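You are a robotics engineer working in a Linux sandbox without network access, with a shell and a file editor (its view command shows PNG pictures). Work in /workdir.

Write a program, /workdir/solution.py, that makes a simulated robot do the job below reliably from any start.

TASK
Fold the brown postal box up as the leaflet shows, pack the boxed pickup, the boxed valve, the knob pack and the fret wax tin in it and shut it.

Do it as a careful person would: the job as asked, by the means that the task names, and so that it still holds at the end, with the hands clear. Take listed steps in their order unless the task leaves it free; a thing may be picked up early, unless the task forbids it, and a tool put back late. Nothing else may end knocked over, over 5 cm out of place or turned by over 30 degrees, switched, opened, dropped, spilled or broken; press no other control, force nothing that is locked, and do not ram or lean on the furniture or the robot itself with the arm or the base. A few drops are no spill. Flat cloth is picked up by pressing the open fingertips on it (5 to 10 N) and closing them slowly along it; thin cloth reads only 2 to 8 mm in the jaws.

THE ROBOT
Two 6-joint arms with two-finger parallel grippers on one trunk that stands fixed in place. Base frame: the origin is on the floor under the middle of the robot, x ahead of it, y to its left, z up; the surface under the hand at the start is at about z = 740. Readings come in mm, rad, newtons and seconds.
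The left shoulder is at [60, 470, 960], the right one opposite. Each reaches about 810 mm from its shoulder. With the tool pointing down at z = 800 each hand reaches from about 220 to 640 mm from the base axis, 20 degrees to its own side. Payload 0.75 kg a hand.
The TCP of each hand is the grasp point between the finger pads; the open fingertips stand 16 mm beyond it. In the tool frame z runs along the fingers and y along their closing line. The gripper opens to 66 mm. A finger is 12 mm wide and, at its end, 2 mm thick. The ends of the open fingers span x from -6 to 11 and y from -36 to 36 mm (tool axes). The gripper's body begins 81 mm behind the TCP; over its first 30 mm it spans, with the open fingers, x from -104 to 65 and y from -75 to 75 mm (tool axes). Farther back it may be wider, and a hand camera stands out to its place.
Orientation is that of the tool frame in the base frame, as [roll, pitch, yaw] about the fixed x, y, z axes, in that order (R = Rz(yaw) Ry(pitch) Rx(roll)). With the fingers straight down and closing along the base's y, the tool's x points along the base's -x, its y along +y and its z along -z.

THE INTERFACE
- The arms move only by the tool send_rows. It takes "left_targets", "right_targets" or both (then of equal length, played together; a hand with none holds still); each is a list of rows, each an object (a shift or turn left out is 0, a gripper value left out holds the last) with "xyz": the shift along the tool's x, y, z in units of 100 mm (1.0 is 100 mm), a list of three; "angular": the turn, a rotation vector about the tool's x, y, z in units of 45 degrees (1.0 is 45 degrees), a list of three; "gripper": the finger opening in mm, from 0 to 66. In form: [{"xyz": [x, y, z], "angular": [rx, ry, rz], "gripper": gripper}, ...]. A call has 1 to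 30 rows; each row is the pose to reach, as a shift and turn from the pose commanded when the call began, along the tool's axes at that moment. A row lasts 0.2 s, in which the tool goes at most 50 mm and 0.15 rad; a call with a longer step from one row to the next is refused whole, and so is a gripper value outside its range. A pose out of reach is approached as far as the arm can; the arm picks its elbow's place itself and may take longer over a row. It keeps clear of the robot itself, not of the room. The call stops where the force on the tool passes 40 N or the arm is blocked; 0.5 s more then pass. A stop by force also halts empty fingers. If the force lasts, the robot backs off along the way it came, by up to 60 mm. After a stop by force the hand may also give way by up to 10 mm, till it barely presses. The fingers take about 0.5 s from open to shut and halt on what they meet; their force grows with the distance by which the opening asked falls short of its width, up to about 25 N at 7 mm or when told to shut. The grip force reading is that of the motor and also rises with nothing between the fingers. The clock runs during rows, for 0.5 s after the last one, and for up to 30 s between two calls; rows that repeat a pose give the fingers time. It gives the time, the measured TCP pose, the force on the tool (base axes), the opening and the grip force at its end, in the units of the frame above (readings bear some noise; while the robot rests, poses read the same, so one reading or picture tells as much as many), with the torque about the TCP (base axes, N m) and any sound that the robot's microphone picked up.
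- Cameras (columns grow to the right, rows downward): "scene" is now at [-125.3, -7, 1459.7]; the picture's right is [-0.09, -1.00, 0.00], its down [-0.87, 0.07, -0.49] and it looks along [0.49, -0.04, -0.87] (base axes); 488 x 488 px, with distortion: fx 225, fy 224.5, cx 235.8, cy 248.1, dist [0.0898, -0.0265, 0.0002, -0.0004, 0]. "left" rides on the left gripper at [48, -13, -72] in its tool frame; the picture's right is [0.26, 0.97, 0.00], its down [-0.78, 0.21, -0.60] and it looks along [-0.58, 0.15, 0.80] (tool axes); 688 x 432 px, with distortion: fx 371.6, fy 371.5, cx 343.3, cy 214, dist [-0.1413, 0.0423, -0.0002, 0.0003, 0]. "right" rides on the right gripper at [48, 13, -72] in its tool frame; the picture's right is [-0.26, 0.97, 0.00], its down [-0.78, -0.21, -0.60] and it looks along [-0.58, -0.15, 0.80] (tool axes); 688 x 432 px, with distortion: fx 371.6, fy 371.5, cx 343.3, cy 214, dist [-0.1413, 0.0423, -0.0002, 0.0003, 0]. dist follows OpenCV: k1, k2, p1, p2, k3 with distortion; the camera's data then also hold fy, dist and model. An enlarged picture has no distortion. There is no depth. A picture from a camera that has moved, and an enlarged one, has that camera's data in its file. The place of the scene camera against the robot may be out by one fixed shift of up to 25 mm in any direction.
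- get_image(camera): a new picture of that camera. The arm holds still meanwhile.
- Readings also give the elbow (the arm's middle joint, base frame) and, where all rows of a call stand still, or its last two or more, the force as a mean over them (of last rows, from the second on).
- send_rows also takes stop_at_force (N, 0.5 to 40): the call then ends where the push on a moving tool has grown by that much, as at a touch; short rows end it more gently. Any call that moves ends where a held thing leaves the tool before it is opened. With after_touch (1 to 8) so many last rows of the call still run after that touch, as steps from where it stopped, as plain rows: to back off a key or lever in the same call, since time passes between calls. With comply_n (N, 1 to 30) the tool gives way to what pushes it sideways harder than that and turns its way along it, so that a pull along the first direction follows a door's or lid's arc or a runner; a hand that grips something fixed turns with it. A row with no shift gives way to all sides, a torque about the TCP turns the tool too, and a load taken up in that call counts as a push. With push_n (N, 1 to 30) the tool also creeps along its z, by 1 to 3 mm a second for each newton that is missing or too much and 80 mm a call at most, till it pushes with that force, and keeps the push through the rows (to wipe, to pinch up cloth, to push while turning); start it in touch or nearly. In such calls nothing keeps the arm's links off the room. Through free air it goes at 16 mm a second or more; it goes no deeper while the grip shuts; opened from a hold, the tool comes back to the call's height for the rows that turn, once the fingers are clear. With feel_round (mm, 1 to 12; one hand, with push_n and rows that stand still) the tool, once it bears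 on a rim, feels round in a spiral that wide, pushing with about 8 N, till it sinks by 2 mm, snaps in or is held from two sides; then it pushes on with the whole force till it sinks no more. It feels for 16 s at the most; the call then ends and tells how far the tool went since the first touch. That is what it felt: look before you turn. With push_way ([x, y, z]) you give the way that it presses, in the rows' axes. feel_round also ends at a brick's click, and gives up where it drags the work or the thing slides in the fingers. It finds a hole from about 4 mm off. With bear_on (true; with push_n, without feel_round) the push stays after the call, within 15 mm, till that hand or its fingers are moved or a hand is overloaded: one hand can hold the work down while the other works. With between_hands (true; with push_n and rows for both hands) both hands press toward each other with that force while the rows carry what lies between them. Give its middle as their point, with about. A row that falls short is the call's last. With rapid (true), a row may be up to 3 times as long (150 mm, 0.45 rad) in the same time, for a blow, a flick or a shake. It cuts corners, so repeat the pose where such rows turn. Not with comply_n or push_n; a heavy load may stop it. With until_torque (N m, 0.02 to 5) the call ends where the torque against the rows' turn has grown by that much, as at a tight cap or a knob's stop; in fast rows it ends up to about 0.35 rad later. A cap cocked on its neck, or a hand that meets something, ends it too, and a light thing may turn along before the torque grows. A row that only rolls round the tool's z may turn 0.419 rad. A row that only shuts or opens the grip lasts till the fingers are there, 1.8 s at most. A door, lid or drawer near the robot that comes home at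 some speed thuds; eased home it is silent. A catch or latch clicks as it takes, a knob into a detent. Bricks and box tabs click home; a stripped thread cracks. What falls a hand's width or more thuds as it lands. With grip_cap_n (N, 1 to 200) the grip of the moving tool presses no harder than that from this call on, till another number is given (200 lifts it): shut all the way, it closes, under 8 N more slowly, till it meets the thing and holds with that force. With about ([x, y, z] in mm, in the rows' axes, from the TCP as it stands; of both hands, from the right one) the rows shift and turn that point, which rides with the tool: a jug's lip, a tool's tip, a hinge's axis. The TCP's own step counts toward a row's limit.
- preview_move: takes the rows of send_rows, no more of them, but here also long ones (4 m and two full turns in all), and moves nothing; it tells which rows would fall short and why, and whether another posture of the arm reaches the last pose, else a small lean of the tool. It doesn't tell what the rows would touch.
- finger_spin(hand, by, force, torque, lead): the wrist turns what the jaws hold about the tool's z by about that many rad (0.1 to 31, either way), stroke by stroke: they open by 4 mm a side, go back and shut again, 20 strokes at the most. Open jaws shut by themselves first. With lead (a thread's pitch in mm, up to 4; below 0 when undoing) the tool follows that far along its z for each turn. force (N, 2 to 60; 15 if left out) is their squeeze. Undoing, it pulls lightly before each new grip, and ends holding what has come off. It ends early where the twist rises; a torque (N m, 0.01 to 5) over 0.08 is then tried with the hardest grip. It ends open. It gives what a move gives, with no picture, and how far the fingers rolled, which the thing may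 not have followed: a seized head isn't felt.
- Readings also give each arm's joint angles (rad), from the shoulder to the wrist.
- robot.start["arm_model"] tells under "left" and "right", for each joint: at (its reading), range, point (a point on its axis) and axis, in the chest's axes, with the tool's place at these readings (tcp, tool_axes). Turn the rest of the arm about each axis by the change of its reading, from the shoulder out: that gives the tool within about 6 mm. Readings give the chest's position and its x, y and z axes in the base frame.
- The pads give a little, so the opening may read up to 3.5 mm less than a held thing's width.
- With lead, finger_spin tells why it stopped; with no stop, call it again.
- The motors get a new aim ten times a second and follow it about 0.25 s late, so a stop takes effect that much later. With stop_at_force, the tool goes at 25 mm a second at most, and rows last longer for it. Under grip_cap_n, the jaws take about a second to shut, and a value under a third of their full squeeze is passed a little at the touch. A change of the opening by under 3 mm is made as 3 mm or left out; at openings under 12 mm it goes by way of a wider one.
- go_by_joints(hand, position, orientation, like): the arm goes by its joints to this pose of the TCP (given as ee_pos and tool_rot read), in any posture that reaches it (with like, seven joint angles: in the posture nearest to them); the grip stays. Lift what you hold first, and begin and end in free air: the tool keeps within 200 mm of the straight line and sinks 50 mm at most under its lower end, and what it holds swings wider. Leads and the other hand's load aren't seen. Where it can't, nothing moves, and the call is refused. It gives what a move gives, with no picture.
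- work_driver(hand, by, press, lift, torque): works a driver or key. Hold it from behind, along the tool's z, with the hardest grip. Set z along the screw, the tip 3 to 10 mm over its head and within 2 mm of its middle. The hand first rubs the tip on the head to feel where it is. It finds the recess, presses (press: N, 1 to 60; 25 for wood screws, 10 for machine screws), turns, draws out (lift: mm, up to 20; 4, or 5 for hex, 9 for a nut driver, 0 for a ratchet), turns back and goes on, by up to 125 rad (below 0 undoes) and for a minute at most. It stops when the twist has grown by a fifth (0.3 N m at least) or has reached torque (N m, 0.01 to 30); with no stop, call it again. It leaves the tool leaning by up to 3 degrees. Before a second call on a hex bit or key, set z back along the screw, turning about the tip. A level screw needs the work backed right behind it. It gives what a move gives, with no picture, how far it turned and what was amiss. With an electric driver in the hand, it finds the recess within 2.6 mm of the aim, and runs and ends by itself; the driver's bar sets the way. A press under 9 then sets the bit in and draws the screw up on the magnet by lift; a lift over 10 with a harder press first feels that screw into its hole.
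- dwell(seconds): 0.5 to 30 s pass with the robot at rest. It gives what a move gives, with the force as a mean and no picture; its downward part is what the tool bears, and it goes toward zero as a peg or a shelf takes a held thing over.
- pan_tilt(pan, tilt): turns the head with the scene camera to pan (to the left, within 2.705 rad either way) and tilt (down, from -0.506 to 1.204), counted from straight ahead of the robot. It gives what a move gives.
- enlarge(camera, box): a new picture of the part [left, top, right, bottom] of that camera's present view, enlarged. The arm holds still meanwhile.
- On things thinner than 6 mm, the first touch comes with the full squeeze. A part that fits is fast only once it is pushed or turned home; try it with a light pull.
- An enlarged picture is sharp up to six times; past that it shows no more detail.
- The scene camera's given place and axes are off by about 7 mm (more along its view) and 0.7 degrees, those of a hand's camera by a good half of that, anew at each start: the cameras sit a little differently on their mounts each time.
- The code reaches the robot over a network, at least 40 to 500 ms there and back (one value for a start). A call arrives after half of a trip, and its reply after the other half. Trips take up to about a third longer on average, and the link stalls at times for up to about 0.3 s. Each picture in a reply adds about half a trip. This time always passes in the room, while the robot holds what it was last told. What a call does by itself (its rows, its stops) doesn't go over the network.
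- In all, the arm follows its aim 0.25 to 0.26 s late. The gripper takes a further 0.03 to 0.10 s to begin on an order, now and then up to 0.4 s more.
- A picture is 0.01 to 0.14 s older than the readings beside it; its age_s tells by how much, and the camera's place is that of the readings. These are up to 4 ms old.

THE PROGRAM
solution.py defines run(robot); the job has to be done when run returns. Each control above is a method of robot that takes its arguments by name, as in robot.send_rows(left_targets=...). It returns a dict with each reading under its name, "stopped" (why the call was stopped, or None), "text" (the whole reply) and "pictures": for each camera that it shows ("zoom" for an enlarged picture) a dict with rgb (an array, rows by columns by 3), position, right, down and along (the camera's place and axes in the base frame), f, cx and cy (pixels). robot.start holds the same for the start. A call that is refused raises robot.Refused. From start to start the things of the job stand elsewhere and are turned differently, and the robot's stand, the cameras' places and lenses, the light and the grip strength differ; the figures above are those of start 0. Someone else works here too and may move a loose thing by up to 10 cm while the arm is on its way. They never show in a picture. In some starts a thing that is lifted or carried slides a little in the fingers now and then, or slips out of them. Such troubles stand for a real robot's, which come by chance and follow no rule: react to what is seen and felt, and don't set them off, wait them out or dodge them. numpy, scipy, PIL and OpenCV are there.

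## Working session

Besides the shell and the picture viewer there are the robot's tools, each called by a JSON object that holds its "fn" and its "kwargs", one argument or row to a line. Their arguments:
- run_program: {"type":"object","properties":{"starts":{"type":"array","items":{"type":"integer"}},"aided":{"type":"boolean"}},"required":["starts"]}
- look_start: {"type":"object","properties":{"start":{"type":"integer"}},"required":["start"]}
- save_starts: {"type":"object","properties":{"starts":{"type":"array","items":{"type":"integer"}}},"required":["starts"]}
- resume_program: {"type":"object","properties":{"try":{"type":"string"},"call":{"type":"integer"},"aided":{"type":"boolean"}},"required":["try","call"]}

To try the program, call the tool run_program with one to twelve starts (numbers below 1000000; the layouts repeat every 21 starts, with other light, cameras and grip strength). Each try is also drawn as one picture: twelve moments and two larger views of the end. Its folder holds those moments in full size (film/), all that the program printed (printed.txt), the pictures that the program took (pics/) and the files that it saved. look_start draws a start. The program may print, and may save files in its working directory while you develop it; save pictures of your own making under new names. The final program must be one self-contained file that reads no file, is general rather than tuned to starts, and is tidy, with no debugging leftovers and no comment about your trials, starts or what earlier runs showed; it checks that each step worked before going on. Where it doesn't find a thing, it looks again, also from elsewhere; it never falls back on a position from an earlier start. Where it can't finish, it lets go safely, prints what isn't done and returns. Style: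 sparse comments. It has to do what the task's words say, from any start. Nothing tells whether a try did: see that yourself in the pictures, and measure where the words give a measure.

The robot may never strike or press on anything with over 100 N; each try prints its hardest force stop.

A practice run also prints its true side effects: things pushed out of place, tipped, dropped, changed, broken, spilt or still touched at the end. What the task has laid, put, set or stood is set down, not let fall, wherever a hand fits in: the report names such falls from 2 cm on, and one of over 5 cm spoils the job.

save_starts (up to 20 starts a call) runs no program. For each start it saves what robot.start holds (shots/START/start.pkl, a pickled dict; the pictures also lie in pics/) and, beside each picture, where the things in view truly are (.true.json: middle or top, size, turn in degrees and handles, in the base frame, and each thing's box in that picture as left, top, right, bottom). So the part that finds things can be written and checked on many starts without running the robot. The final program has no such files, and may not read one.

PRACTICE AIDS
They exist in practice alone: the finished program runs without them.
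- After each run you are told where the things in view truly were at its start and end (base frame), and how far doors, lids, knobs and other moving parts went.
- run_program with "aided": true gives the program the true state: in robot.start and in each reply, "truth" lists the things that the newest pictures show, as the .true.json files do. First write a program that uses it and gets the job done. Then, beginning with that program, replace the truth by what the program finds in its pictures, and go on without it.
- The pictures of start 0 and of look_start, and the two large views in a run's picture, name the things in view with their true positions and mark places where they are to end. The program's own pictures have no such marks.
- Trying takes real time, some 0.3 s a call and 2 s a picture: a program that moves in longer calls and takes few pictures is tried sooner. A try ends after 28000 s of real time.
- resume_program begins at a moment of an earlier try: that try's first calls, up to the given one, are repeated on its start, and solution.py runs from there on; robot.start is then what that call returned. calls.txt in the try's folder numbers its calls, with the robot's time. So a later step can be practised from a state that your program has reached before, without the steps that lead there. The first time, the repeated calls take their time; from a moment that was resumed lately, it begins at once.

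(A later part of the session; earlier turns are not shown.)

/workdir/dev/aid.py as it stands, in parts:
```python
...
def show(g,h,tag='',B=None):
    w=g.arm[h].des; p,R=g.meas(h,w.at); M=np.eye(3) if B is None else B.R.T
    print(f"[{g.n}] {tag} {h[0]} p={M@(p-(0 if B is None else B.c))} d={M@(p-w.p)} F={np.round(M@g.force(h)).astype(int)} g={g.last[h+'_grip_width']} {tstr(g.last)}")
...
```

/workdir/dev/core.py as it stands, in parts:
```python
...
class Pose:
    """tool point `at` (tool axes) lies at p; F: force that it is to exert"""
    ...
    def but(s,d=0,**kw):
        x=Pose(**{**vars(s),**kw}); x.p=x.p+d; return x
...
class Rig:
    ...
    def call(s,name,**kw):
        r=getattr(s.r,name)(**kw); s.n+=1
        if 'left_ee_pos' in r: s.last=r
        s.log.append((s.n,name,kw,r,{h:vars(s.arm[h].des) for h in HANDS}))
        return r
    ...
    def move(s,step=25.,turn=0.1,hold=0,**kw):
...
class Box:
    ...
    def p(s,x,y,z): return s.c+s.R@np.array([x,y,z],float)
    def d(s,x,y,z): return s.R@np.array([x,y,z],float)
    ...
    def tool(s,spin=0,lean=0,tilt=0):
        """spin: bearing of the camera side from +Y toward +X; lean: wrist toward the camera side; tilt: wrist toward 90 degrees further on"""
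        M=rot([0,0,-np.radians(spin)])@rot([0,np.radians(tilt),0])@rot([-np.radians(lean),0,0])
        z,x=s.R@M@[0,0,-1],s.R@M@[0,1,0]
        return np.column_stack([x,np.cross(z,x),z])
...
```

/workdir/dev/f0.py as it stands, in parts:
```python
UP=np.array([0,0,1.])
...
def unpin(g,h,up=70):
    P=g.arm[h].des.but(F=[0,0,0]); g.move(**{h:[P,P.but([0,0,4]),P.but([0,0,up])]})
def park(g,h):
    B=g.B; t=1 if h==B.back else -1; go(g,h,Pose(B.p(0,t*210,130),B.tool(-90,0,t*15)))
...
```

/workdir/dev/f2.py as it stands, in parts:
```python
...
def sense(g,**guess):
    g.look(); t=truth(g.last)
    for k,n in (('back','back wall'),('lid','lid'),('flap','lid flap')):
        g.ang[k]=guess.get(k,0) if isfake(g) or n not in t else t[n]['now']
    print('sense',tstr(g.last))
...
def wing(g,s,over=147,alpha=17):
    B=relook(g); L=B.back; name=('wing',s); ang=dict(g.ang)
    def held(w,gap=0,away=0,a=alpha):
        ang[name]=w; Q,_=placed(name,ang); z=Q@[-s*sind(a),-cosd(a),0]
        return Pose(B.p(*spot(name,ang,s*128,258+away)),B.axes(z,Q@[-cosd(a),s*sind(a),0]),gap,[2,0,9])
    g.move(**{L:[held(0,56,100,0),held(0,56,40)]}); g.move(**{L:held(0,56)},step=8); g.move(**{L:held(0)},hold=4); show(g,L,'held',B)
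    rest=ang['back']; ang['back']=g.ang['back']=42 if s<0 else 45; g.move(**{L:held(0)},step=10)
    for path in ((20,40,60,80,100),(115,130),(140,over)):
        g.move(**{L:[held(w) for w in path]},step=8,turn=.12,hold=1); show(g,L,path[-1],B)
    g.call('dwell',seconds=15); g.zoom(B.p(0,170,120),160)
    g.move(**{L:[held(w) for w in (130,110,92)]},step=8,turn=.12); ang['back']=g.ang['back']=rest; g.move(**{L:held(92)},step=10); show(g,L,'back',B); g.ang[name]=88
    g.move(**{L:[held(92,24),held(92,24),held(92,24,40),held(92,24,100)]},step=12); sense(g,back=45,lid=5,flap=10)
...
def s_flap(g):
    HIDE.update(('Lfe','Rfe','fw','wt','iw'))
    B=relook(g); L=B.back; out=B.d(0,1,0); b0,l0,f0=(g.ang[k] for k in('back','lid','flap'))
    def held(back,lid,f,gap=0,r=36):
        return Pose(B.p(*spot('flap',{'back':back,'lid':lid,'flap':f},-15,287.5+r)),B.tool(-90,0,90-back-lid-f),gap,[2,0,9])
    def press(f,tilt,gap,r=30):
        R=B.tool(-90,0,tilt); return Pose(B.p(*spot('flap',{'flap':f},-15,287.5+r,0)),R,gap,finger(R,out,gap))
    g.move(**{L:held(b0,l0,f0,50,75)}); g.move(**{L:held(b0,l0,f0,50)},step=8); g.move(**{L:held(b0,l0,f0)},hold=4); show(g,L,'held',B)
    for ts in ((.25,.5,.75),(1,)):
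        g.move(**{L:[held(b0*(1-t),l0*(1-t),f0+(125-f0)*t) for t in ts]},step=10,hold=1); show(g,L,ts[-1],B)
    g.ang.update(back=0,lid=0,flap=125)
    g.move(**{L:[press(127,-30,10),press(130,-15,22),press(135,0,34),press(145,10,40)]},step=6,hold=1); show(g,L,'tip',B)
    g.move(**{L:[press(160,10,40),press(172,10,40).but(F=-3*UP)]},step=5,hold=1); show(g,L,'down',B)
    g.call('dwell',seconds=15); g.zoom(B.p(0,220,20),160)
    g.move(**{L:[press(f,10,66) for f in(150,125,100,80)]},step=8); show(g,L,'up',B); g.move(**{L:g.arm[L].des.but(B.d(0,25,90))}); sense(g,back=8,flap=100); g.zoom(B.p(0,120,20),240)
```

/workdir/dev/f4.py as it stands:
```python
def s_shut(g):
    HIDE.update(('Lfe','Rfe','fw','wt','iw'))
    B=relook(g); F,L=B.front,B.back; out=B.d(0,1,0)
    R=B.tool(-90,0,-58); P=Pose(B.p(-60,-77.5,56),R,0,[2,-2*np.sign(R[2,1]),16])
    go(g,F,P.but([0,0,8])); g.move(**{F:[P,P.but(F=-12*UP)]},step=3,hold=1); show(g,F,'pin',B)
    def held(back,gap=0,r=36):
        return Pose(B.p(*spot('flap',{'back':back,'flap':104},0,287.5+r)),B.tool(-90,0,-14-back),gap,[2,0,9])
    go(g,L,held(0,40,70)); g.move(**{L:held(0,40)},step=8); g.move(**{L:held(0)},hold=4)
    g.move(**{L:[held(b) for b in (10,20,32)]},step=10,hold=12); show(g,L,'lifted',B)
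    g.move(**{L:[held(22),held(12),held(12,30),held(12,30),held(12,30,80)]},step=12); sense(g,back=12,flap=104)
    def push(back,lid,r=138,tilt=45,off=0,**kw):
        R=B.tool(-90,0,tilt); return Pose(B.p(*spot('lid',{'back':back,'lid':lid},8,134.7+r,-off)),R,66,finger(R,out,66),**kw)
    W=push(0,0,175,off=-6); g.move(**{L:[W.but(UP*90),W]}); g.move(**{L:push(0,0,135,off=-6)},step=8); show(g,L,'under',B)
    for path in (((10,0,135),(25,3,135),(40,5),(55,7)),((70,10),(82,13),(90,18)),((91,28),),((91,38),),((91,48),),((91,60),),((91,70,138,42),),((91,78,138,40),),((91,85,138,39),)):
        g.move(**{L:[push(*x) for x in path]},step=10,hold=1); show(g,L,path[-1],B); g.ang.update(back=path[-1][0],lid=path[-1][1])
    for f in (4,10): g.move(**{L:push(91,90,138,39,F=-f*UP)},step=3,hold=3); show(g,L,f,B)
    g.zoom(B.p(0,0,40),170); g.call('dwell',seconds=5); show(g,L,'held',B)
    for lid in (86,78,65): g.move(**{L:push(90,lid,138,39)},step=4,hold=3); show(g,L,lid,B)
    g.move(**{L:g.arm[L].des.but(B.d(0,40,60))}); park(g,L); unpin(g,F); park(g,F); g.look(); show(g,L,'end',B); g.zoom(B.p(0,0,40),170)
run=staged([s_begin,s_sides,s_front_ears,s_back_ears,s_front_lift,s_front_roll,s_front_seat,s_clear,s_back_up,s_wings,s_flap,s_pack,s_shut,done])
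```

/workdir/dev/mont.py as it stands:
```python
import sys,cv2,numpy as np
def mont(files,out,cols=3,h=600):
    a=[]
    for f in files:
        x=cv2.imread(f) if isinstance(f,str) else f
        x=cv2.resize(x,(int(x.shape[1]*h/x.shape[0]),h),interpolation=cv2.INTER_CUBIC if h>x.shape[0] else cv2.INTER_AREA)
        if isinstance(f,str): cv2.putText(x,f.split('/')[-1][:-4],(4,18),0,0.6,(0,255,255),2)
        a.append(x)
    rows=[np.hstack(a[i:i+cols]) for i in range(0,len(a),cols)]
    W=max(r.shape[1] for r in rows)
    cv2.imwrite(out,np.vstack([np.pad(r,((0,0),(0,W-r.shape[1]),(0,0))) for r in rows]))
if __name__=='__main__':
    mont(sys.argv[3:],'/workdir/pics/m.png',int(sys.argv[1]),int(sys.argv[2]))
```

{"fn": "resume_program", "kwargs": {
  "try": "034_start0",
  "call": 259,
  "aided": true
}}

```text
start 0: the program ran to its end; ended at 904 s after 101 calls; force stops 0; side effects: none; picture: runs/035_start0/film.png
truly, at the start (base frame, mm): brown postal box middle [436.0, -85.0, 741.0], turned 2.0 degrees; boxed pickup middle [492.0, -532.0, 752.0], turned 61.0 degrees; brown postal box inside top [436.0, -83.0, 743.0], turned 2.0 degrees; boxed valve middle [292.0, -380.0, 753.0], turned 47.0 degrees; knob pack middle [282.0, 264.0, 751.0], turned 91.0 degrees; fret wax tin middle [428.0, 317.0, 750.0], turned -113.0 degrees; brown postal box left lid wing middle [316.0, 125.0, 741.0], turned to 0.0 degrees (shut 90.0, open 0.0); brown postal box left back ear middle [309.0, 18.0, 741.0], turned to 0.0 degrees (shut 90.0, open 0.0); brown postal box lid middle [428.0, 126.0, 741.0], turned to 0.0 degrees (shut 90.0, open 0.0); brown postal box back wall middle [432.0, 23.0, 741.0], turned to -0.0 degrees (shut 90.0, open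 0.0); brown postal box inner wall middle [443.0, -252.0, 741.0], turned to -0.0 degrees (shut 90.0, open 0.0); brown postal box wall top middle [442.0, -223.0, 741.0], turned to -0.0 degrees (shut 90.0, open 0.0); brown postal box lid flap middle [424.0, 225.0, 741.0], turned to 0.0 degrees (shut 90.0, open 0.0); brown postal box left side middle [313.0, -90.0, 741.0], turned to 0.0 degrees (shut 90.0, open 0.0); brown postal box front wall middle [440.0, -193.0, 741.0], turned to -0.0 degrees (shut 90.0, open 0.0); brown postal box right lid wing middle [540.0, 134.0, 741.0], turned to 0.0 degrees (shut 90.0, open 0.0)
truly, at the end (base frame, mm): brown postal box middle [438.0, -36.0, 741.0], turned 0.0 degrees; boxed pickup middle [384.0, -29.0, 755.0], turned 92.0 degrees; brown postal box inside top [438.0, -35.0, 743.0], turned 0.0 degrees; knob pack middle [480.0, -2.0, 754.0], turned -88.0 degrees; fret wax tin middle [469.0, -68.0, 753.0], turned 135.0 degrees; brown postal box wall top middle [438.0, -115.0, 795.0], turned to 78.7 degrees (shut 90.0, open 0.0); brown postal box lid flap middle [438.0, -92.0, 842.0], turned to 103.1 degrees (shut 90.0, open 0.0); brown postal box back wall middle [437.0, 48.0, 768.0], turned to 84.6 degrees (shut 90.0, open 0.0); brown postal box front wall middle [438.0, -118.0, 768.0], turned to 89.6 degrees (shut 90.0, open 0.0); brown postal box inner wall middle [438.0, -111.0, 770.0], turned to 100.4 degrees (shut 90.0, open 0.0); brown postal box right front ear middle [506.0, -114.0, 768.0], turned to 89.6 degrees (shut 90.0, open 0.0); brown postal box right back ear middle [505.0, 43.0, 768.0], turned to 89.3 degrees (shut 90.0, open 0.0); brown postal box lid middle [438.0, -18.0, 829.0], turned to 68.6 degrees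 (shut 90.0, open 0.0); brown postal box left lid wing middle [345.0, -31.0, 812.0], turned to 87.7 degrees (shut 90.0, open 0.0); brown postal box right lid wing middle [531.0, -30.0, 812.0], turned to 87.7 degrees (shut 90.0, open 0.0); brown postal box left side middle [341.0, -37.0, 768.0], turned to 89.6 degrees (shut 90.0, open 0.0)
truly, parts that move: brown postal box left lid wing turns from 90 (shut) to 0 (open) degrees: 0 at the start, 0 to 143.9 on the way, 87.7 at the end; brown postal box left back ear turns from 90 (shut) to 0 (open) degrees: 0 at the start, 0 to 90 on the way, 89.3 at the end; brown postal box lid turns from 90 (shut) to 0 (open) degrees: 0 at the start, 0 to 92.5 on the way, 68.6 at the end; brown postal box back wall turns from 90 (shut) to 0 (open) degrees: -0 at the start, -0.3 to 90.5 on the way, 84.6 at the end; brown postal box inner wall turns from 90 (shut) to 0 (open) degrees: -0 at the start, -0 to 100.4 on the way, 100.4 at the end; brown postal box wall top turns from 90 (shut) to 0 (open) degrees: -0 at the start, -0 to 79.1 on the way, 78.7 at the end; brown postal box lid flap turns from 90 (shut) to 0 (open) degrees: 0 at the start, -23.7 to 172 on the way, 103.1 at the end; brown postal box left side turns from 90 (shut) to 0 (open) degrees: 0 at the start, 0 to 89.6 on the way, 89.6 at the end
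4
[332] lifted l p=[  1.6 231.9 134.4] d=[ 1.6  1.5 -1.1] F=[-7 10  1] g=2.0 box=437,-36,741,0,0 Ls=89 Lbe=87 lid=6 Lw=86 Rw=86 fl=102
sense box=437,-36,741,0,0 Ls=89 Lbe=87 lid=4 Lw=86 Rw=86 fl=102
[336] under l p=[  8.6 269.8   5.7] d=[ 0.6  0.1 -0.3] F=[-5  2  4] g=65.9 box=437,-36,741,0,0 Ls=89 bw=3 lid=4 Lw=86 Rw=86 fl=104
[337] (55, 7) l p=[  7.4 178.9 162.4] d=[-0.6  0.7 -3.6] F=[-2  2 -4] g=65.9 box=437,-36,741,0,0 Ls=89 Lbe=87 lid=9 Lw=86 Rw=86 fl=104
[338] (90, 18) l p=[  9.2  42.4 183.6] d=[ 1.2  1.9 -2.5] F=[-7  9  0] g=65.9 box=437,-36,741,0,0 Ls=89 Lbe=90 lid=17 Lw=86 Rw=86 fl=104
[339] (91, 28) l p=[ 11.5  16.5 175.1] d=[ 3.5  1.4 -0.7] F=[-1  5  2] g=65.9 box=437,-36,742,0,0 Ls=89 Lbe=90 lid=28 Lw=86 Rw=86 fl=104
[340] (91, 38) l p=[ 11.4  -2.6 161.4] d=[ 3.4  2.3 -1.2] F=[-7 10  2] g=65.9 box=437,-36,741,0,0 Ls=89 Lbe=90 lid=38 Lw=86 Rw=86 fl=104
[341] (91, 48) l p=[ 10.9 -20.2 143.7] d=[ 2.9  2.3 -2.4] F=[-7 10  2] g=65.9 box=437,-36,741,0,0 Ls=89 Lbe=90 lid=49 Lw=86 Rw=86 fl=104
[342] (91, 60) l p=[ 10.5 -37.4 121.4] d=[ 2.5  1.8 -1.2] F=[-8 11  1] g=65.9 box=437,-36,741,0,0 Ls=89 Rs=89 lid=61 Lw=87 Rw=87 fl=104
[343] (91, 70, 138, 42) l p=[ 10.5 -47.7  99.7] d=[ 2.5  1.6 -1.1] F=[-9 14  1] g=65.9 box=437,-36,741,0,0 Ls=89 Rs=89 lid=71 Lw=87 Rw=87 fl=104
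[344] (91, 78, 138, 40) l p=[ 10.8 -52.5  80.8] d=[ 2.8  1.9 -1.4] F=[-11  14   2] g=65.9 box=437,-36,741,0,0 Ls=89 Rs=89 lid=79 Lw=88 Rw=88 fl=103
[345] (91, 85, 138, 39) l p=[  8.3 -55.   64.2] d=[ 0.3  1.8 -1.3] F=[-7 11  4] g=65.9 box=437,-36,741,0,0 Ls=89 Rs=89 lid=86 Lw=88 Rw=88 fl=103
[346] 4 l p=[  6.3 -55.2  49.9] d=[-1.7  2.  -3.6] F=[-2  6 10] g=65.5 box=437,-36,741,0,0 Ls=90 Rs=90 lid=92 Lw=88 Rw=88 fl=103
[347] 10 l p=[  6.9 -55.2  49.9] d=[-1.1  2.  -3.6] F=[ 5 -2 16] g=64.7 box=437,-36,741,0,0 Ls=90 Rs=90 lid=92 Lw=88 Rw=88 fl=103
[349] held l p=[  7.  -55.1  49.3] d=[-1.   2.2 -4.2] F=[ 2  0 16] g=64.4 box=438,-36,741,0,0 Ls=90 lid=92 Lw=88 Rw=88 fl=103
[350] 86 l p=[  7.  -52.2  58. ] d=[-1.   3.7 -7.5] F=[ 6 -8 -3] g=65.9 box=438,-36,741,0,0 Ls=90 lid=90 Lw=88 Rw=88 fl=103
[351] 78 l p=[  7.8 -50.1  75.3] d=[-0.2  2.9 -9.2] F=[ 4 -5 -4] g=65.9 box=438,-36,741,0,0 Ls=90 lid=85 Lw=88 Rw=88 fl=103
[352] 65 l p=[  7.9 -41.2 108. ] d=[-0.1  1.5 -6.1] F=[ 11 -14  -2] g=65.9 box=438,-36,741,0,0 Ls=90 lid=72 Lw=88 Rw=88 fl=103
[359] end l p=[ -1.3 211.4 128.2] d=[-1.3  1.4 -1.8] F=[ 5 -6 -2] g=65.9 box=438,-36,741,0,0 Lbe=89 Rbe=89 bw=85 lid=69 fl=103
== stage 13 done call 360
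```

```bash
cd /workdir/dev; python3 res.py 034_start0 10
python3 - <<'E'
s=open('f2.py').read()
a=s.index("    def press(f,tilt"); b=s.index("    g.move(**{L:held(b0,l0,f0,50,75)})")
s=s[:a]+s[b:]
s=s[:s.index("    for ts in ((.25")]+'''    g.move(**{L:[held(b0*(1-t),l0*(1-t),f0+(131-f0)*t) for t in (.25,.5,.75,1)]},step=10,hold=1); show(g,L,'over',B)
    g.call('dwell',seconds=15); g.ang.update(back=0,lid=0,flap=80)
    g.move(**{L:[held(0,0,f) for f in (115,98,82)]+[held(0,0,82,24)]*2+[held(0,0,82,24,110)]},step=10); sense(g,flap=80)
'''
open('f2.py','w').write(s)
s=open('f4.py').read()
s=s.replace("R=B.tool(-90,0,-58); P=Pose(B.p(-60,-77.5,56)","R=B.tool(-90,0,-46); P=Pose(B.p(-58,-72.5,56)")
s=s.replace("'flap':104},0,287.5+r)),B.tool(-90,0,-14-back)","'flap':80},0,287.5+r)),B.tool(-90,0,10-back)").replace("(10,20,32)]},step=10,hold=12","(12,25,37,48)]},step=12,hold=6").replace("held(22),held(12),held(12,30),held(12,30),held(12,30,80)","held(34),held(18),held(18,30),held(18,30),held(18,30,80)").replace("sense(g,back=12,flap=104)","sense(g,back=12,flap=80)")
s=s.replace("W=push(0,0,175,off=-6); g.move(**{L:[W.but(UP*90),W]})","W=push(0,0,195,off=-6); g.move(**{L:[W.but(UP*130),W]})")
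s=s.replace("((91,28),),((91,38),),((91,48),),((91,60),),((91,70,138,42),),((91,78,138,40),),((91,85,138,39),)):","((91,28),(91,38),(91,48)),((91,60),),((91,66),),((91,72,138,42),),((91,80,138,40),)):")
s=s.replace("    for f in (4,10)","    show(g,F,'ramp',B); g.move(**{F:[P,P.but(B.d(0,-3,3)),P.but(B.d(0,-50,25))]},step=8); g.move(**{L:push(91,85,138,39)},step=8,hold=1); show(g,L,85,B)\n    for f in (4,10)")
s=s.replace("g.call('dwell',seconds=5)","g.call('dwell',seconds=15)").replace("park(g,L); unpin(g,F); park(g,F)","park(g,L); park(g,F); g.call('dwell',seconds=20)")
open('f4.py','w').write(s)
E
./b.sh core.py geo.py aid.py cals.py RES.py f0.py f1.py f2.py f3.py f4.py; python3 fake.py 0 | sed -n '/stage 10/,$p' | grep -oE "stage.*|HANDS [^ ]+|[lr]\.(SING|JUMP|REACH|ROLL) [^ ]+|ERR.*|Error.*|r\.(rail|cam|d405|body)-[^ ]+|done" | tr '\n' ' '
```

```text
call 245
stage 10 s_flap call 242 stage 11 s_pack call 250 stage 12 s_shut call 312 HANDS l.fing-r.rail:23 HANDS l.fing-r.rail:18 HANDS l.fing-r.rail:12 HANDS l.fing-r.rail:12 stage 13 done call 349 
```

{"fn": "resume_program", "kwargs": {
  "try": "034_start0",
  "call": 245,
  "aided": true
}}

```text
start 0: the program ran to its end; ended at 929 s after 109 calls; force stops 0; side effects: spares box lid is still touched; picture: runs/036_start0/film.png
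truly, at the start (base frame, mm): brown postal box middle [436.0, -85.0, 741.0], turned 2.0 degrees; boxed pickup middle [492.0, -532.0, 752.0], turned 61.0 degrees; brown postal box inside top [436.0, -83.0, 743.0], turned 2.0 degrees; boxed valve middle [292.0, -380.0, 753.0], turned 47.0 degrees; knob pack middle [282.0, 264.0, 751.0], turned 91.0 degrees; fret wax tin middle [428.0, 317.0, 750.0], turned -113.0 degrees; brown postal box left lid wing middle [316.0, 125.0, 741.0], turned to 0.0 degrees (shut 90.0, open 0.0); brown postal box left back ear middle [309.0, 18.0, 741.0], turned to 0.0 degrees (shut 90.0, open 0.0); brown postal box lid middle [428.0, 126.0, 741.0], turned to 0.0 degrees (shut 90.0, open 0.0); brown postal box back wall middle [432.0, 23.0, 741.0], turned to -0.0 degrees (shut 90.0, open 0.0); brown postal box inner wall middle [443.0, -252.0, 741.0], turned to -0.0 degrees (shut 90.0, open 0.0); brown postal box wall top middle [442.0, -223.0, 741.0], turned to -0.0 degrees (shut 90.0, open 0.0); brown postal box lid flap middle [424.0, 225.0, 741.0], turned to 0.0 degrees (shut 90.0, open 0.0); brown postal box left side middle [313.0, -90.0, 741.0], turned to 0.0 degrees (shut 90.0, open 0.0); brown postal box front wall middle [440.0, -193.0, 741.0], turned to -0.0 degrees (shut 90.0, open 0.0); brown postal box right lid wing middle [540.0, 134.0, 741.0], turned to 0.0 degrees (shut 90.0, open 0.0)
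truly, at the end (base frame, mm): brown postal box middle [449.0, -45.0, 741.0], turned -8.0 degrees; boxed pickup middle [399.0, -30.0, 755.0], turned 83.0 degrees; brown postal box inside top [449.0, -43.0, 743.0], turned -8.0 degrees; boxed valve middle [445.0, -3.0, 756.0], turned -96.0 degrees; knob pack middle [495.0, -15.0, 754.0], turned -96.0 degrees; fret wax tin middle [474.0, -81.0, 753.0], turned 127.0 degrees; brown postal box lid flap middle [478.0, 163.0, 920.0], turned to 3.7 degrees (shut 90.0, open 0.0); brown postal box lid middle [472.0, 118.0, 833.0], turned to 35.8 degrees (shut 90.0, open 0.0); brown postal box left lid wing middle [377.0, 115.0, 845.0], turned to 85.8 degrees (shut 90.0, open 0.0); brown postal box wall top middle [438.0, -123.0, 795.0], turned to 84.6 degrees (shut 90.0, open 0.0); brown postal box right lid wing middle [562.0, 89.0, 845.0], turned to 86.5 degrees (shut 90.0, open 0.0); brown postal box front wall middle [437.0, -126.0, 768.0], turned to 89.5 degrees (shut 90.0, open 0.0); brown postal box inner wall middle [438.0, -119.0, 769.0], turned to 94.6 degrees (shut 90.0, open 0.0); brown postal box right front ear middle [505.0, -132.0, 768.0], turned to 89.6 degrees (shut 90.0, open 0.0); brown postal box back wall middle [463.0, 59.0, 753.0], turned to 26.4 degrees (shut 90.0, open 0.0); brown postal box left back ear middle [393.0, 43.0, 768.0], turned to 87.4 degrees (shut 90.0, open 0.0)
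truly, parts that move: brown postal box left lid wing turns from 90 (shut) to 0 (open) degrees: 0 at the start, 0 to 143.9 on the way, 85.8 at the end; brown postal box left back ear turns from 90 (shut) to 0 (open) degrees: 0 at the start, 0 to 90 on the way, 87.4 at the end; brown postal box lid turns from 90 (shut) to 0 (open) degrees: 0 at the start, 0 to 90.7 on the way, 35.8 at the end; brown postal box back wall turns from 90 (shut) to 0 (open) degrees: -0 at the start, -0.3 to 90.5 on the way, 26.4 at the end; brown postal box inner wall turns from 90 (shut) to 0 (open) degrees: -0 at the start, -0 to 100.4 on the way, 94.6 at the end; brown postal box wall top turns from 90 (shut) to 0 (open) degrees: -0 at the start, -0 to 84.7 on the way, 84.6 at the end; brown postal box lid flap turns from 90 (shut) to 0 (open) degrees: 0 at the start, -37.3 to 131.3 on the way, 3.7 at the end; brown postal box left side turns from 90 (shut) to 0 (open) degrees: 0 at the start, 0 to 89.2 on the way, 89.2 at the end
Ls=89 lid=1 Lw=84 Rw=87 fl=68
[326] lifted l p=[  0.2 196.8 181.1] d=[ 0.2 -0.4 -1.6] F=[-9 13 -2] g=2.0 box=438,-37,741,1,0 Ls=89 Lbe=87 lid=8 Lw=84 Rw=86 fl=77
sense box=438,-37,741,1,0 Ls=89 Lbe=87 lid=4 Lw=84 Rw=86 fl=78
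[330] under l p=[  9.4 270.4   5.6] d=[ 1.4  0.7 -0.4] F=[-5  3  3] g=65.9 box=438,-37,741,1,0 Ls=89 bw=3 lid=3 Lw=84 Rw=86 fl=78
[331] (55, 7) l p=[  8.3 180.4 162.1] d=[ 0.3  2.2 -4. ] F=[ 0  2 -4] g=65.9 box=438,-37,741,1,0 Ls=89 Lbe=87 lid=9 Lw=84 Rw=86 fl=78
[332] (90, 18) l p=[  9.8  42.2 183.8] d=[ 1.8  1.7 -2.3] F=[-8  9 -1] g=65.9 box=438,-37,741,1,0 Ls=89 Lbe=90 lid=17 Lw=84 Rw=86 fl=78
[333] (91, 48) l p=[  9.8 -20.7 143.7] d=[ 1.8  1.7 -2.4] F=[-8 11  2] g=65.9 box=438,-37,741,1,0 Ls=89 Lbe=90 lid=49 Lw=86 Rw=86 fl=78
[334] (91, 60) l p=[  9.8 -38.  120.1] d=[ 1.8  1.2 -2.5] F=[-10  12   1] g=65.9 box=438,-37,741,1,0 Ls=89 Rs=89 lid=61 Lw=87 Rw=87 fl=78
[335] (91, 66) l p=[ 12.8 -42.7 117.7] d=[4.8 3.  8. ] F=[-11  18  10] g=65.9 box=441,-39,742,-1,0 Ls=89 Rs=89 lid=63 Lw=87 Rw=87 fl=77
[336] (91, 72, 138, 42) l p=[ 16.4 -48.6 117.7] d=[ 8.4  2.2 21.5] F=[-13  23  15] g=65.9 box=446,-44,742,-3,0 Ls=89 Rs=89 lid=63 Lw=87 Rw=87 fl=79
[337] (91, 80, 138, 40) l p=[ 18.7 -54.4 110.1] d=[10.7  0.9 32.6] F=[-13  23  19] g=65.5 box=450,-49,742,-6,0 Ls=89 Rs=89 lid=66 Lw=87 Rw=87 fl=90
[337] ramp r p=[-54.3 -77.5  53.4] d=[ 3.7 -5.  -2.6] F=[-1 -5 14] g=0.0 box=450,-49,742,-6,0 Ls=89 Rs=89 lid=66 Lw=87 Rw=87 fl=90
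[339] 85 l p=[  9.7 -56.   67.6] d=[1.7 0.8 2.1] F=[-11  13   5] g=65.9 box=450,-47,741,-8,0 Ls=89 Rs=89 lid=85 Lw=88 Rw=88 fl=46
[340] 4 l p=[  9.7 -56.6  59.9] d=[1.7 0.6 6.4] F=[-2  5 13] g=65.1 box=450,-47,741,-8,0 Ls=89 Rs=89 lid=88 Lw=88 Rw=88 fl=7
[341] 10 l p=[  9.6 -56.2  58.3] d=[1.6 1.  4.8] F=[ 7 -5 20] g=64.0 box=450,-47,741,-8,0 Ls=89 Rs=89 lid=88 Lw=88 Rw=88 fl=-1
[343] held l p=[  8.8 -55.9  55.7] d=[0.8 1.4 2.2] F=[ 3  0 15] g=64.4 box=450,-47,741,-8,0 Rs=89 lid=91 Lw=88 Rw=88 fl=-37
[344] 86 l p=[  8.6 -52.4  61.1] d=[ 0.6  3.4 -4.5] F=[ 1 -2 -4] g=65.9 box=449,-46,741,-9,0 Rs=89 lid=91 Lw=88 Rw=88 fl=-7
[345] 78 l p=[  7.5 -50.3  78.5] d=[-0.5  2.7 -6.1] F=[ 11 -13  -2] g=65.9 box=449,-46,741,-9,0 Rs=89 lid=83 Lw=88 Rw=88 fl=-7
[346] 65 l p=[  7.3 -41.5 107.3] d=[-0.7  1.3 -6.8] F=[ 11 -12  -3] g=65.9 box=449,-46,741,-9,0 Rs=89 lid=72 Lw=88 Rw=88 fl=-7
[353] end l p=[  1.6 211.6 132. ] d=[1.6 1.6 2. ] F=[ 2 -3 -2] g=65.9 box=449,-45,741,-8,0 Lbe=87 bw=26 lid=36 Lw=86 Rw=86 fl=4
== stage 13 done call 354
```

```bash
cd /workdir/dev; grep -vE "^\[(32[6-9]|3[3-5])" ../runs/036_start0/printed.txt | cut -c1-175 | sed 's/Ls=89 //; s/Rs=89 //; s/Lbe=8. //; s/Rbe=8. //' | head -32
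```

```text
== stage 10 s_flap call 246
[250] held l p=[-14.9 252.6 171.3] d=[ 0.1  0.4 -1.3] F=[-3  3  4] g=2.0 box=434,-40,741,0,0 bw=42 lid=5 fl=-3
[251] over l p=[-14.1 265.3  27.9] d=[ 0.9  1.4 -0.7] F=[-7  8  3] g=2.0 box=434,-40,741,0,0 Lw=86 Rw=86 fl=130
sense box=434,-40,741,0,0 bw=1 lid=1 fl=78
== stage 11 s_pack call 254
carry boxed pickup [  3.1 241.   18.    1. ]
[264] gripped r p=[ 492.1 -532.6  748.2] d=[ 0.1 -0.6 -0.8] F=[-1  1  4] g=35.5 box=434,-39,741,0,0 bw=1 lid=1 Lw=86 Rw=86 fl=78
[265] lifted r p=[ 491.  -532.8  845.2] d=[-1.  -0.8 -3.8] F=[ 0  0 -6] g=35.5 box=434,-39,741,0,0 bw=1 lid=1 Lw=86 Rw=86 fl=78
[268] down r p=[384.  -30.9 754.5] d=[-1.6  0.5  2.5] F=[-1 -4 10] g=35.5 box=434,-39,741,0,0 bw=1 lid=1 Lw=86 Rw=86 fl=78
carry boxed valve [ 3. 47. 18. -1.]
[276] gripped r p=[ 293.3 -380.5  749.3] d=[ 1.3 -0.5  0.3] F=[0 0 6] g=26.9 box=433,-39,741,-1,0 bw=1 lid=1 Lw=86 Rw=86 fl=78
[277] lifted r p=[ 294.3 -379.7  848.1] d=[ 2.3  0.3 -0.9] F=[ 1  0 -5] g=26.9 box=433,-39,741,-1,0 bw=1 lid=1 Lw=86 Rw=86 fl=78
[281] down r p=[428.8  -7.4 752.5] d=[-1.  -0.8  0.5] F=[-5 -6  7] g=26.9 box=433,-39,741,-1,0 bw=1 lid=1 fl=78
carry knob pack [ 15.6 271.   28.   -1. ]
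[291] gripped l p=[282.7 263.1 750.4] d=[ 0.7 -0.9  1.4] F=[-4  5  8] g=40.6 box=433,-42,741,0,0 lid=1 Lw=84 fl=78
[292] lifted l p=[281.4 262.6 848.3] d=[-0.6 -1.4 -0.7] F=[ 0  0 -5] g=40.6 box=433,-42,741,0,0 lid=1 Lw=84 fl=78
[296] down l p=[480.   -5.3 758.8] d=[ 2.3 -3.5  6.8] F=[-8  7  8] g=40.6 box=433,-42,741,0,0 Rbe=69 bw=1 lid=1 Rw=86
carry fret wax tin [ 13. 240.  38.  -1.]
[305] gripped l p=[571.3 381.7 747.3] d=[ 1.3  0.7 -1.7] F=[-7  4  2] g=45.6 box=437,-37,741,1,0 Lw=84 Rw=86 fl=68
[306] lifted l p=[570.  382.1 846.2] d=[-0.   1.1 -2.8] F=[ 1  1 -5] g=45.6 box=437,-37,741,1,0 lid=1 Lw=84 Rw=86 fl=68
[310] down l p=[468.5 -67.8 757.4] d=[ 2.1 -2.   5.4] F=[-6  7  7] g=45.6 box=437,-37,741,1,0 lid=1 Rw=87
== stage 12 s_shut call 317
[321] pin r p=[-59.5 -73.   54.5] d=[-1.5 -0.5 -1.5] F=[-2 -1 16] g=0.0 box=437,-37,741,1,0 lid=1 Lw=84 Rw=87 fl=68
sense box=438,-37,741,1,0 lid=4 Lw=84 Rw=86 fl=78
== stage 13 done call 354
```

```bash
cd /workdir/dev; python3 res.py 036_start0 12
python3 - <<'E'
s=open('f4.py').read()
s=s.replace("R=B.tool(-90,0,-46); P=Pose(B.p(-58,-72.5,56)","R=B.tool(-90,0,-56); P=Pose(B.p(-55,-78,56)")
s=s.replace("((91,28),(91,38),(91,48)),((91,60),),((91,66),),((91,72,138,42),),((91,80,138,40),)):","((91,28),(91,38),(91,48),(91,56))):")
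a=s.index("    show(g,F,'ramp',B)"); b=s.index("    for f in (4,10)")
s=s[:a]+'''    tuck=lambda y,z:Pose(B.p(-45,y,z),R,0,[2,2*np.sign(R[2,1]),16])
    g.move(**{F:[P,P.but(B.d(0,-3,4)),tuck(-105,78)]},step=8)
    for lid,y,z in ((66,-92,88),(67,-78,86),(68,-66,83),(73,-66,74),(78,-68,65)):
        g.move(**{F:tuck(y,z),L:push(91,lid,138,42)},step=4,hold=1); show(g,F,(lid,y,z),B)
    g.move(**{F:[tuck(-85,67),tuck(-130,80)]},step=8); g.move(**{L:push(91,85,138,39)},step=8,hold=1); show(g,L,85,B)
'''+s[b:]
open('f4.py','w').write(s)
E
./b.sh core.py geo.py aid.py cals.py RES.py f0.py f1.py f2.py f3.py f4.py; python3 fake.py 0 | sed -n '/stage 12/,$p' | grep -oE "stage.*|HANDS [^ ]+|[lr]\.(SING|JUMP|REACH|ROLL) [^ ]+|ERR.*|Error.*|r\.(rail|cam|d405|body)-[^ ]+|done" | tr '\n' ' '
```

```text
call 317
stage 12 s_shut call 312 HANDS l.fing-r.rail:21 HANDS l.fing-r.rail:18 HANDS l.fing-r.rail:18 HANDS l.fing-r.rail:23 stage 13 done call 351 
```

{"fn": "resume_program", "kwargs": {
  "try": "036_start0",
  "call": 317,
  "aided": true
}}

```text
start 0: the program ran to its end; ended at 937 s after 40 calls; force stops 0; side effects: none; picture: runs/037_start0/film.png
truly, at the start (base frame, mm): brown postal box middle [436.0, -85.0, 741.0], turned 2.0 degrees; boxed pickup middle [492.0, -532.0, 752.0], turned 61.0 degrees; brown postal box inside top [436.0, -83.0, 743.0], turned 2.0 degrees; boxed valve middle [292.0, -380.0, 753.0], turned 47.0 degrees; knob pack middle [282.0, 264.0, 751.0], turned 91.0 degrees; fret wax tin middle [428.0, 317.0, 750.0], turned -113.0 degrees; brown postal box left lid wing middle [316.0, 125.0, 741.0], turned to 0.0 degrees (shut 90.0, open 0.0); brown postal box left back ear middle [309.0, 18.0, 741.0], turned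 to 0.0 degrees (shut 90.0, open 0.0); brown postal box lid middle [428.0, 126.0, 741.0], turned to 0.0 degrees (shut 90.0, open 0.0); brown postal box back wall middle [432.0, 23.0, 741.0], turned to -0.0 degrees (shut 90.0, open 0.0); brown postal box inner wall middle [443.0, -252.0, 741.0], turned to -0.0 degrees (shut 90.0, open 0.0); brown postal box wall top middle [442.0, -223.0, 741.0], turned to -0.0 degrees (shut 90.0, open 0.0); brown postal box lid flap middle [424.0, 225.0, 741.0], turned to 0.0 degrees (shut 90.0, open 0.0); brown postal box left side middle [313.0, -90.0, 741.0], turned to 0.0 degrees (shut 90.0, open 0.0); brown postal box front wall middle [440.0, -193.0, 741.0], turned to -0.0 degrees (shut 90.0, open 0.0); brown postal box right lid wing middle [540.0, 134.0, 741.0], turned to 0.0 degrees (shut 90.0, open 0.0)
truly, at the end (base frame, mm): brown postal box middle [438.0, -35.0, 741.0], turned -1.0 degrees; knob pack middle [480.0, 0.0, 754.0], turned -89.0 degrees; brown postal box wall top middle [437.0, -113.0, 795.0], turned to 78.6 degrees (shut 90.0, open 0.0); brown postal box front wall middle [437.0, -116.0, 768.0], turned to 89.6 degrees (shut 90.0, open 0.0); brown postal box back wall middle [439.0, 48.0, 768.0], turned to 88.1 degrees (shut 90.0, open 0.0); brown postal box inner wall middle [437.0, -109.0, 770.0], turned to 100.5 degrees (shut 90.0, open 0.0); brown postal box lid flap middle [437.0, -105.0, 766.0], turned to 85.5 degrees (shut 90.0, open 0.0); brown postal box left back ear middle [372.0, 45.0, 768.0], turned to 89.5 degrees (shut 90.0, open 0.0); brown postal box lid middle [438.0, -28.0, 791.0], turned to 94.4 degrees (shut 90.0, open 0.0); brown postal box left lid wing middle [345.0, -29.0, 771.0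], turned to 88.1 degrees (shut 90.0, open 0.0); brown postal box right side middle [535.0, -36.0, 768.0], turned to 89.7 degrees (shut 90.0, open 0.0); brown postal box right lid wing middle [531.0, -32.0, 771.0], turned to 88.1 degrees (shut 90.0, open 0.0); brown postal box left side middle [341.0, -33.0, 768.0], turned to 89.7 degrees (shut 90.0, open 0.0); leaflet middle [746.0, -138.0, 873.0], turned -74.0 degrees
truly, parts that move: brown postal box left lid wing turns from 90 (shut) to 0 (open) degrees: 0 at the start, 0 to 88.1 on the way, 88.1 at the end; brown postal box left back ear turns from 90 (shut) to 0 (open) degrees: 0 at the start, 0 to 90 on the way, 89.5 at the end; brown postal box lid turns from 90 (shut) to 0 (open) degrees: 0 at the start, 0 to 94.4 on the way, 94.4 at the end; brown postal box back wall turns from 90 (shut) to 0 (open) degrees: -0 at the start, -0 to 90.5 on the way, 88.1 at the end; brown postal box inner wall turns from 90 (shut) to 0 (open) degrees: -0 at the start, -0 to 100.5 on the way, 100.5 at the end; brown postal box wall top turns from 90 (shut) to 0 (open) degrees: -0 at the start, -0 to 78.8 on the way, 78.6 at the end; brown postal box lid flap turns from 90 (shut) to 0 (open) degrees: 0 at the start, -3.3 to 131.3 on the way, 85.5 at the end; brown postal box left side turns from 90 (shut) to 0 (open) degrees: 0 at the start, 0 to 89.7 on the way, 89.7 at the end
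Ls=89 Rs=89 Lbe=87 lid=8 Lw=86 Rw=86 fl=78
sense box=437,-34,741,0,0 Ls=89 Rs=89 Lbe=87 lid=4 Lw=86 Rw=86 fl=78
[331] under l p=[  9.4 270.8   5.8] d=[ 1.4  1.1 -0.2] F=[-6  1  3] g=65.9 box=438,-36,741,-1,0 Ls=89 Lbe=87 bw=3 lid=2 Lw=86 Rw=86 fl=78
[332] (55, 7) l p=[  7.7 179.1 163.7] d=[-0.3  1.  -2.3] F=[-1  2 -4] g=65.9 box=438,-36,741,-1,0 Ls=89 Rs=89 Lbe=87 lid=9 Lw=86 Rw=86 fl=78
[333] (90, 18) l p=[  9.1  42.6 184.4] d=[ 1.1  2.2 -1.8] F=[-7  8  0] g=65.9 box=438,-36,741,-1,0 Ls=89 Rs=89 Lbe=90 lid=16 Lw=86 Rw=86 fl=78
[334] (91, 56) l p=[  9.1 -32.6 129.1] d=[ 1.1  1.6 -1.7] F=[-10  11   1] g=65.9 box=438,-36,741,-1,0 Ls=89 Rs=89 Lbe=90 lid=57 Lw=87 Rw=87 fl=78
[336] (66, -92, 88) r p=[-44.4 -91.9  88.2] d=[0.6 0.1 0.2] F=[-1 -1 -4] g=0.0 box=438,-36,741,-1,0 Ls=89 Rs=89 bw=90 lid=68 Lw=87 Rw=87 fl=78
[337] (67, -78, 86) r p=[-43.9 -78.3  85.9] d=[ 1.1 -0.3 -0.1] F=[-5 -4  3] g=0.0 box=438,-36,741,-1,0 Ls=89 Rs=89 bw=90 lid=68 Lw=87 Rw=87 fl=80
[338] (68, -66, 83) r p=[-42.4 -67.3  82.3] d=[ 2.6 -1.3 -0.7] F=[-4 -5  3] g=0.0 box=439,-36,741,-1,0 Ls=89 Rs=89 Lbe=90 lid=68 Lw=87 Rw=87 fl=101
[339] (73, -66, 74) r p=[-42.6 -66.3  74.7] d=[ 2.4 -0.3  0.7] F=[-4 -4  4] g=0.0 box=439,-36,741,-1,0 Ls=89 Rs=89 Lbe=89 lid=78 Lw=87 Rw=87 fl=101
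[340] (78, -68, 65) r p=[-42.2 -68.4  65.9] d=[ 2.8 -0.4  0.9] F=[-1 -1  2] g=0.0 box=438,-36,741,-1,0 Ls=89 Rs=89 Lbe=89 lid=84 Lw=88 Rw=88 fl=95
[342] 85 l p=[  9.  -56.8  65.7] d=[ 1.  -0.1  0.1] F=[1 1 4] g=65.9 box=438,-36,741,-1,0 Ls=89 Rs=89 bw=88 lid=89 Lw=88 Rw=88 fl=90
[343] 4 l p=[  7.4 -57.3  51. ] d=[-0.6 -0.1 -2.5] F=[ 1  1 10] g=64.7 box=438,-36,741,-1,0 Ls=90 Rs=90 bw=90 lid=93 Lw=88 Rw=88 fl=88
[344] 10 l p=[  7.4 -55.9  50.3] d=[-0.6  1.4 -3.2] F=[ 1  1 14] g=64.4 box=438,-36,741,-1,0 Ls=90 Rs=90 bw=89 lid=94 Lw=88 Rw=88 fl=87
[346] held l p=[  7.5 -56.5  51.2] d=[-0.5  0.8 -2.3] F=[ 1  1 14] g=64.4 box=438,-36,741,-1,0 Ls=90 Rs=90 lid=94 Lw=88 Rw=88 fl=86
[347] 86 l p=[  6.5 -52.8  58.7] d=[-1.5  3.  -6.8] F=[ 12 -15  -3] g=65.9 box=438,-35,741,-1,0 Ls=90 Rs=90 lid=94 Lw=88 Rw=88 fl=86
[348] 78 l p=[  6.7 -50.2  76.5] d=[-1.3  2.8 -8. ] F=[ 0 -1 -4] g=65.9 box=438,-35,741,-1,0 Ls=90 Rs=90 lid=94 Lw=88 Rw=88 fl=86
[349] 65 l p=[  7.5 -40.4 107.1] d=[-0.5  2.4 -7. ] F=[ 12 -15  -2] g=65.9 box=438,-35,741,-1,0 Ls=90 Rs=90 lid=94 Lw=88 Rw=88 fl=86
[356] end l p=[  0.1 212.3 132.4] d=[0.1 2.3 2.4] F=[ 2 -2 -2] g=65.9 box=438,-35,741,-1,0 Lbe=90 Rbe=90 bw=88 lid=94 Lw=88 fl=86
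== stage 13 done call 357
```

```bash
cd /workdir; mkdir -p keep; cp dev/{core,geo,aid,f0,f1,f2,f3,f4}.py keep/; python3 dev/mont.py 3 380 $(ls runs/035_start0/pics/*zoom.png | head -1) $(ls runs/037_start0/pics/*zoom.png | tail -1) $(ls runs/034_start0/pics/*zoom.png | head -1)
```

```text
(no output)
```

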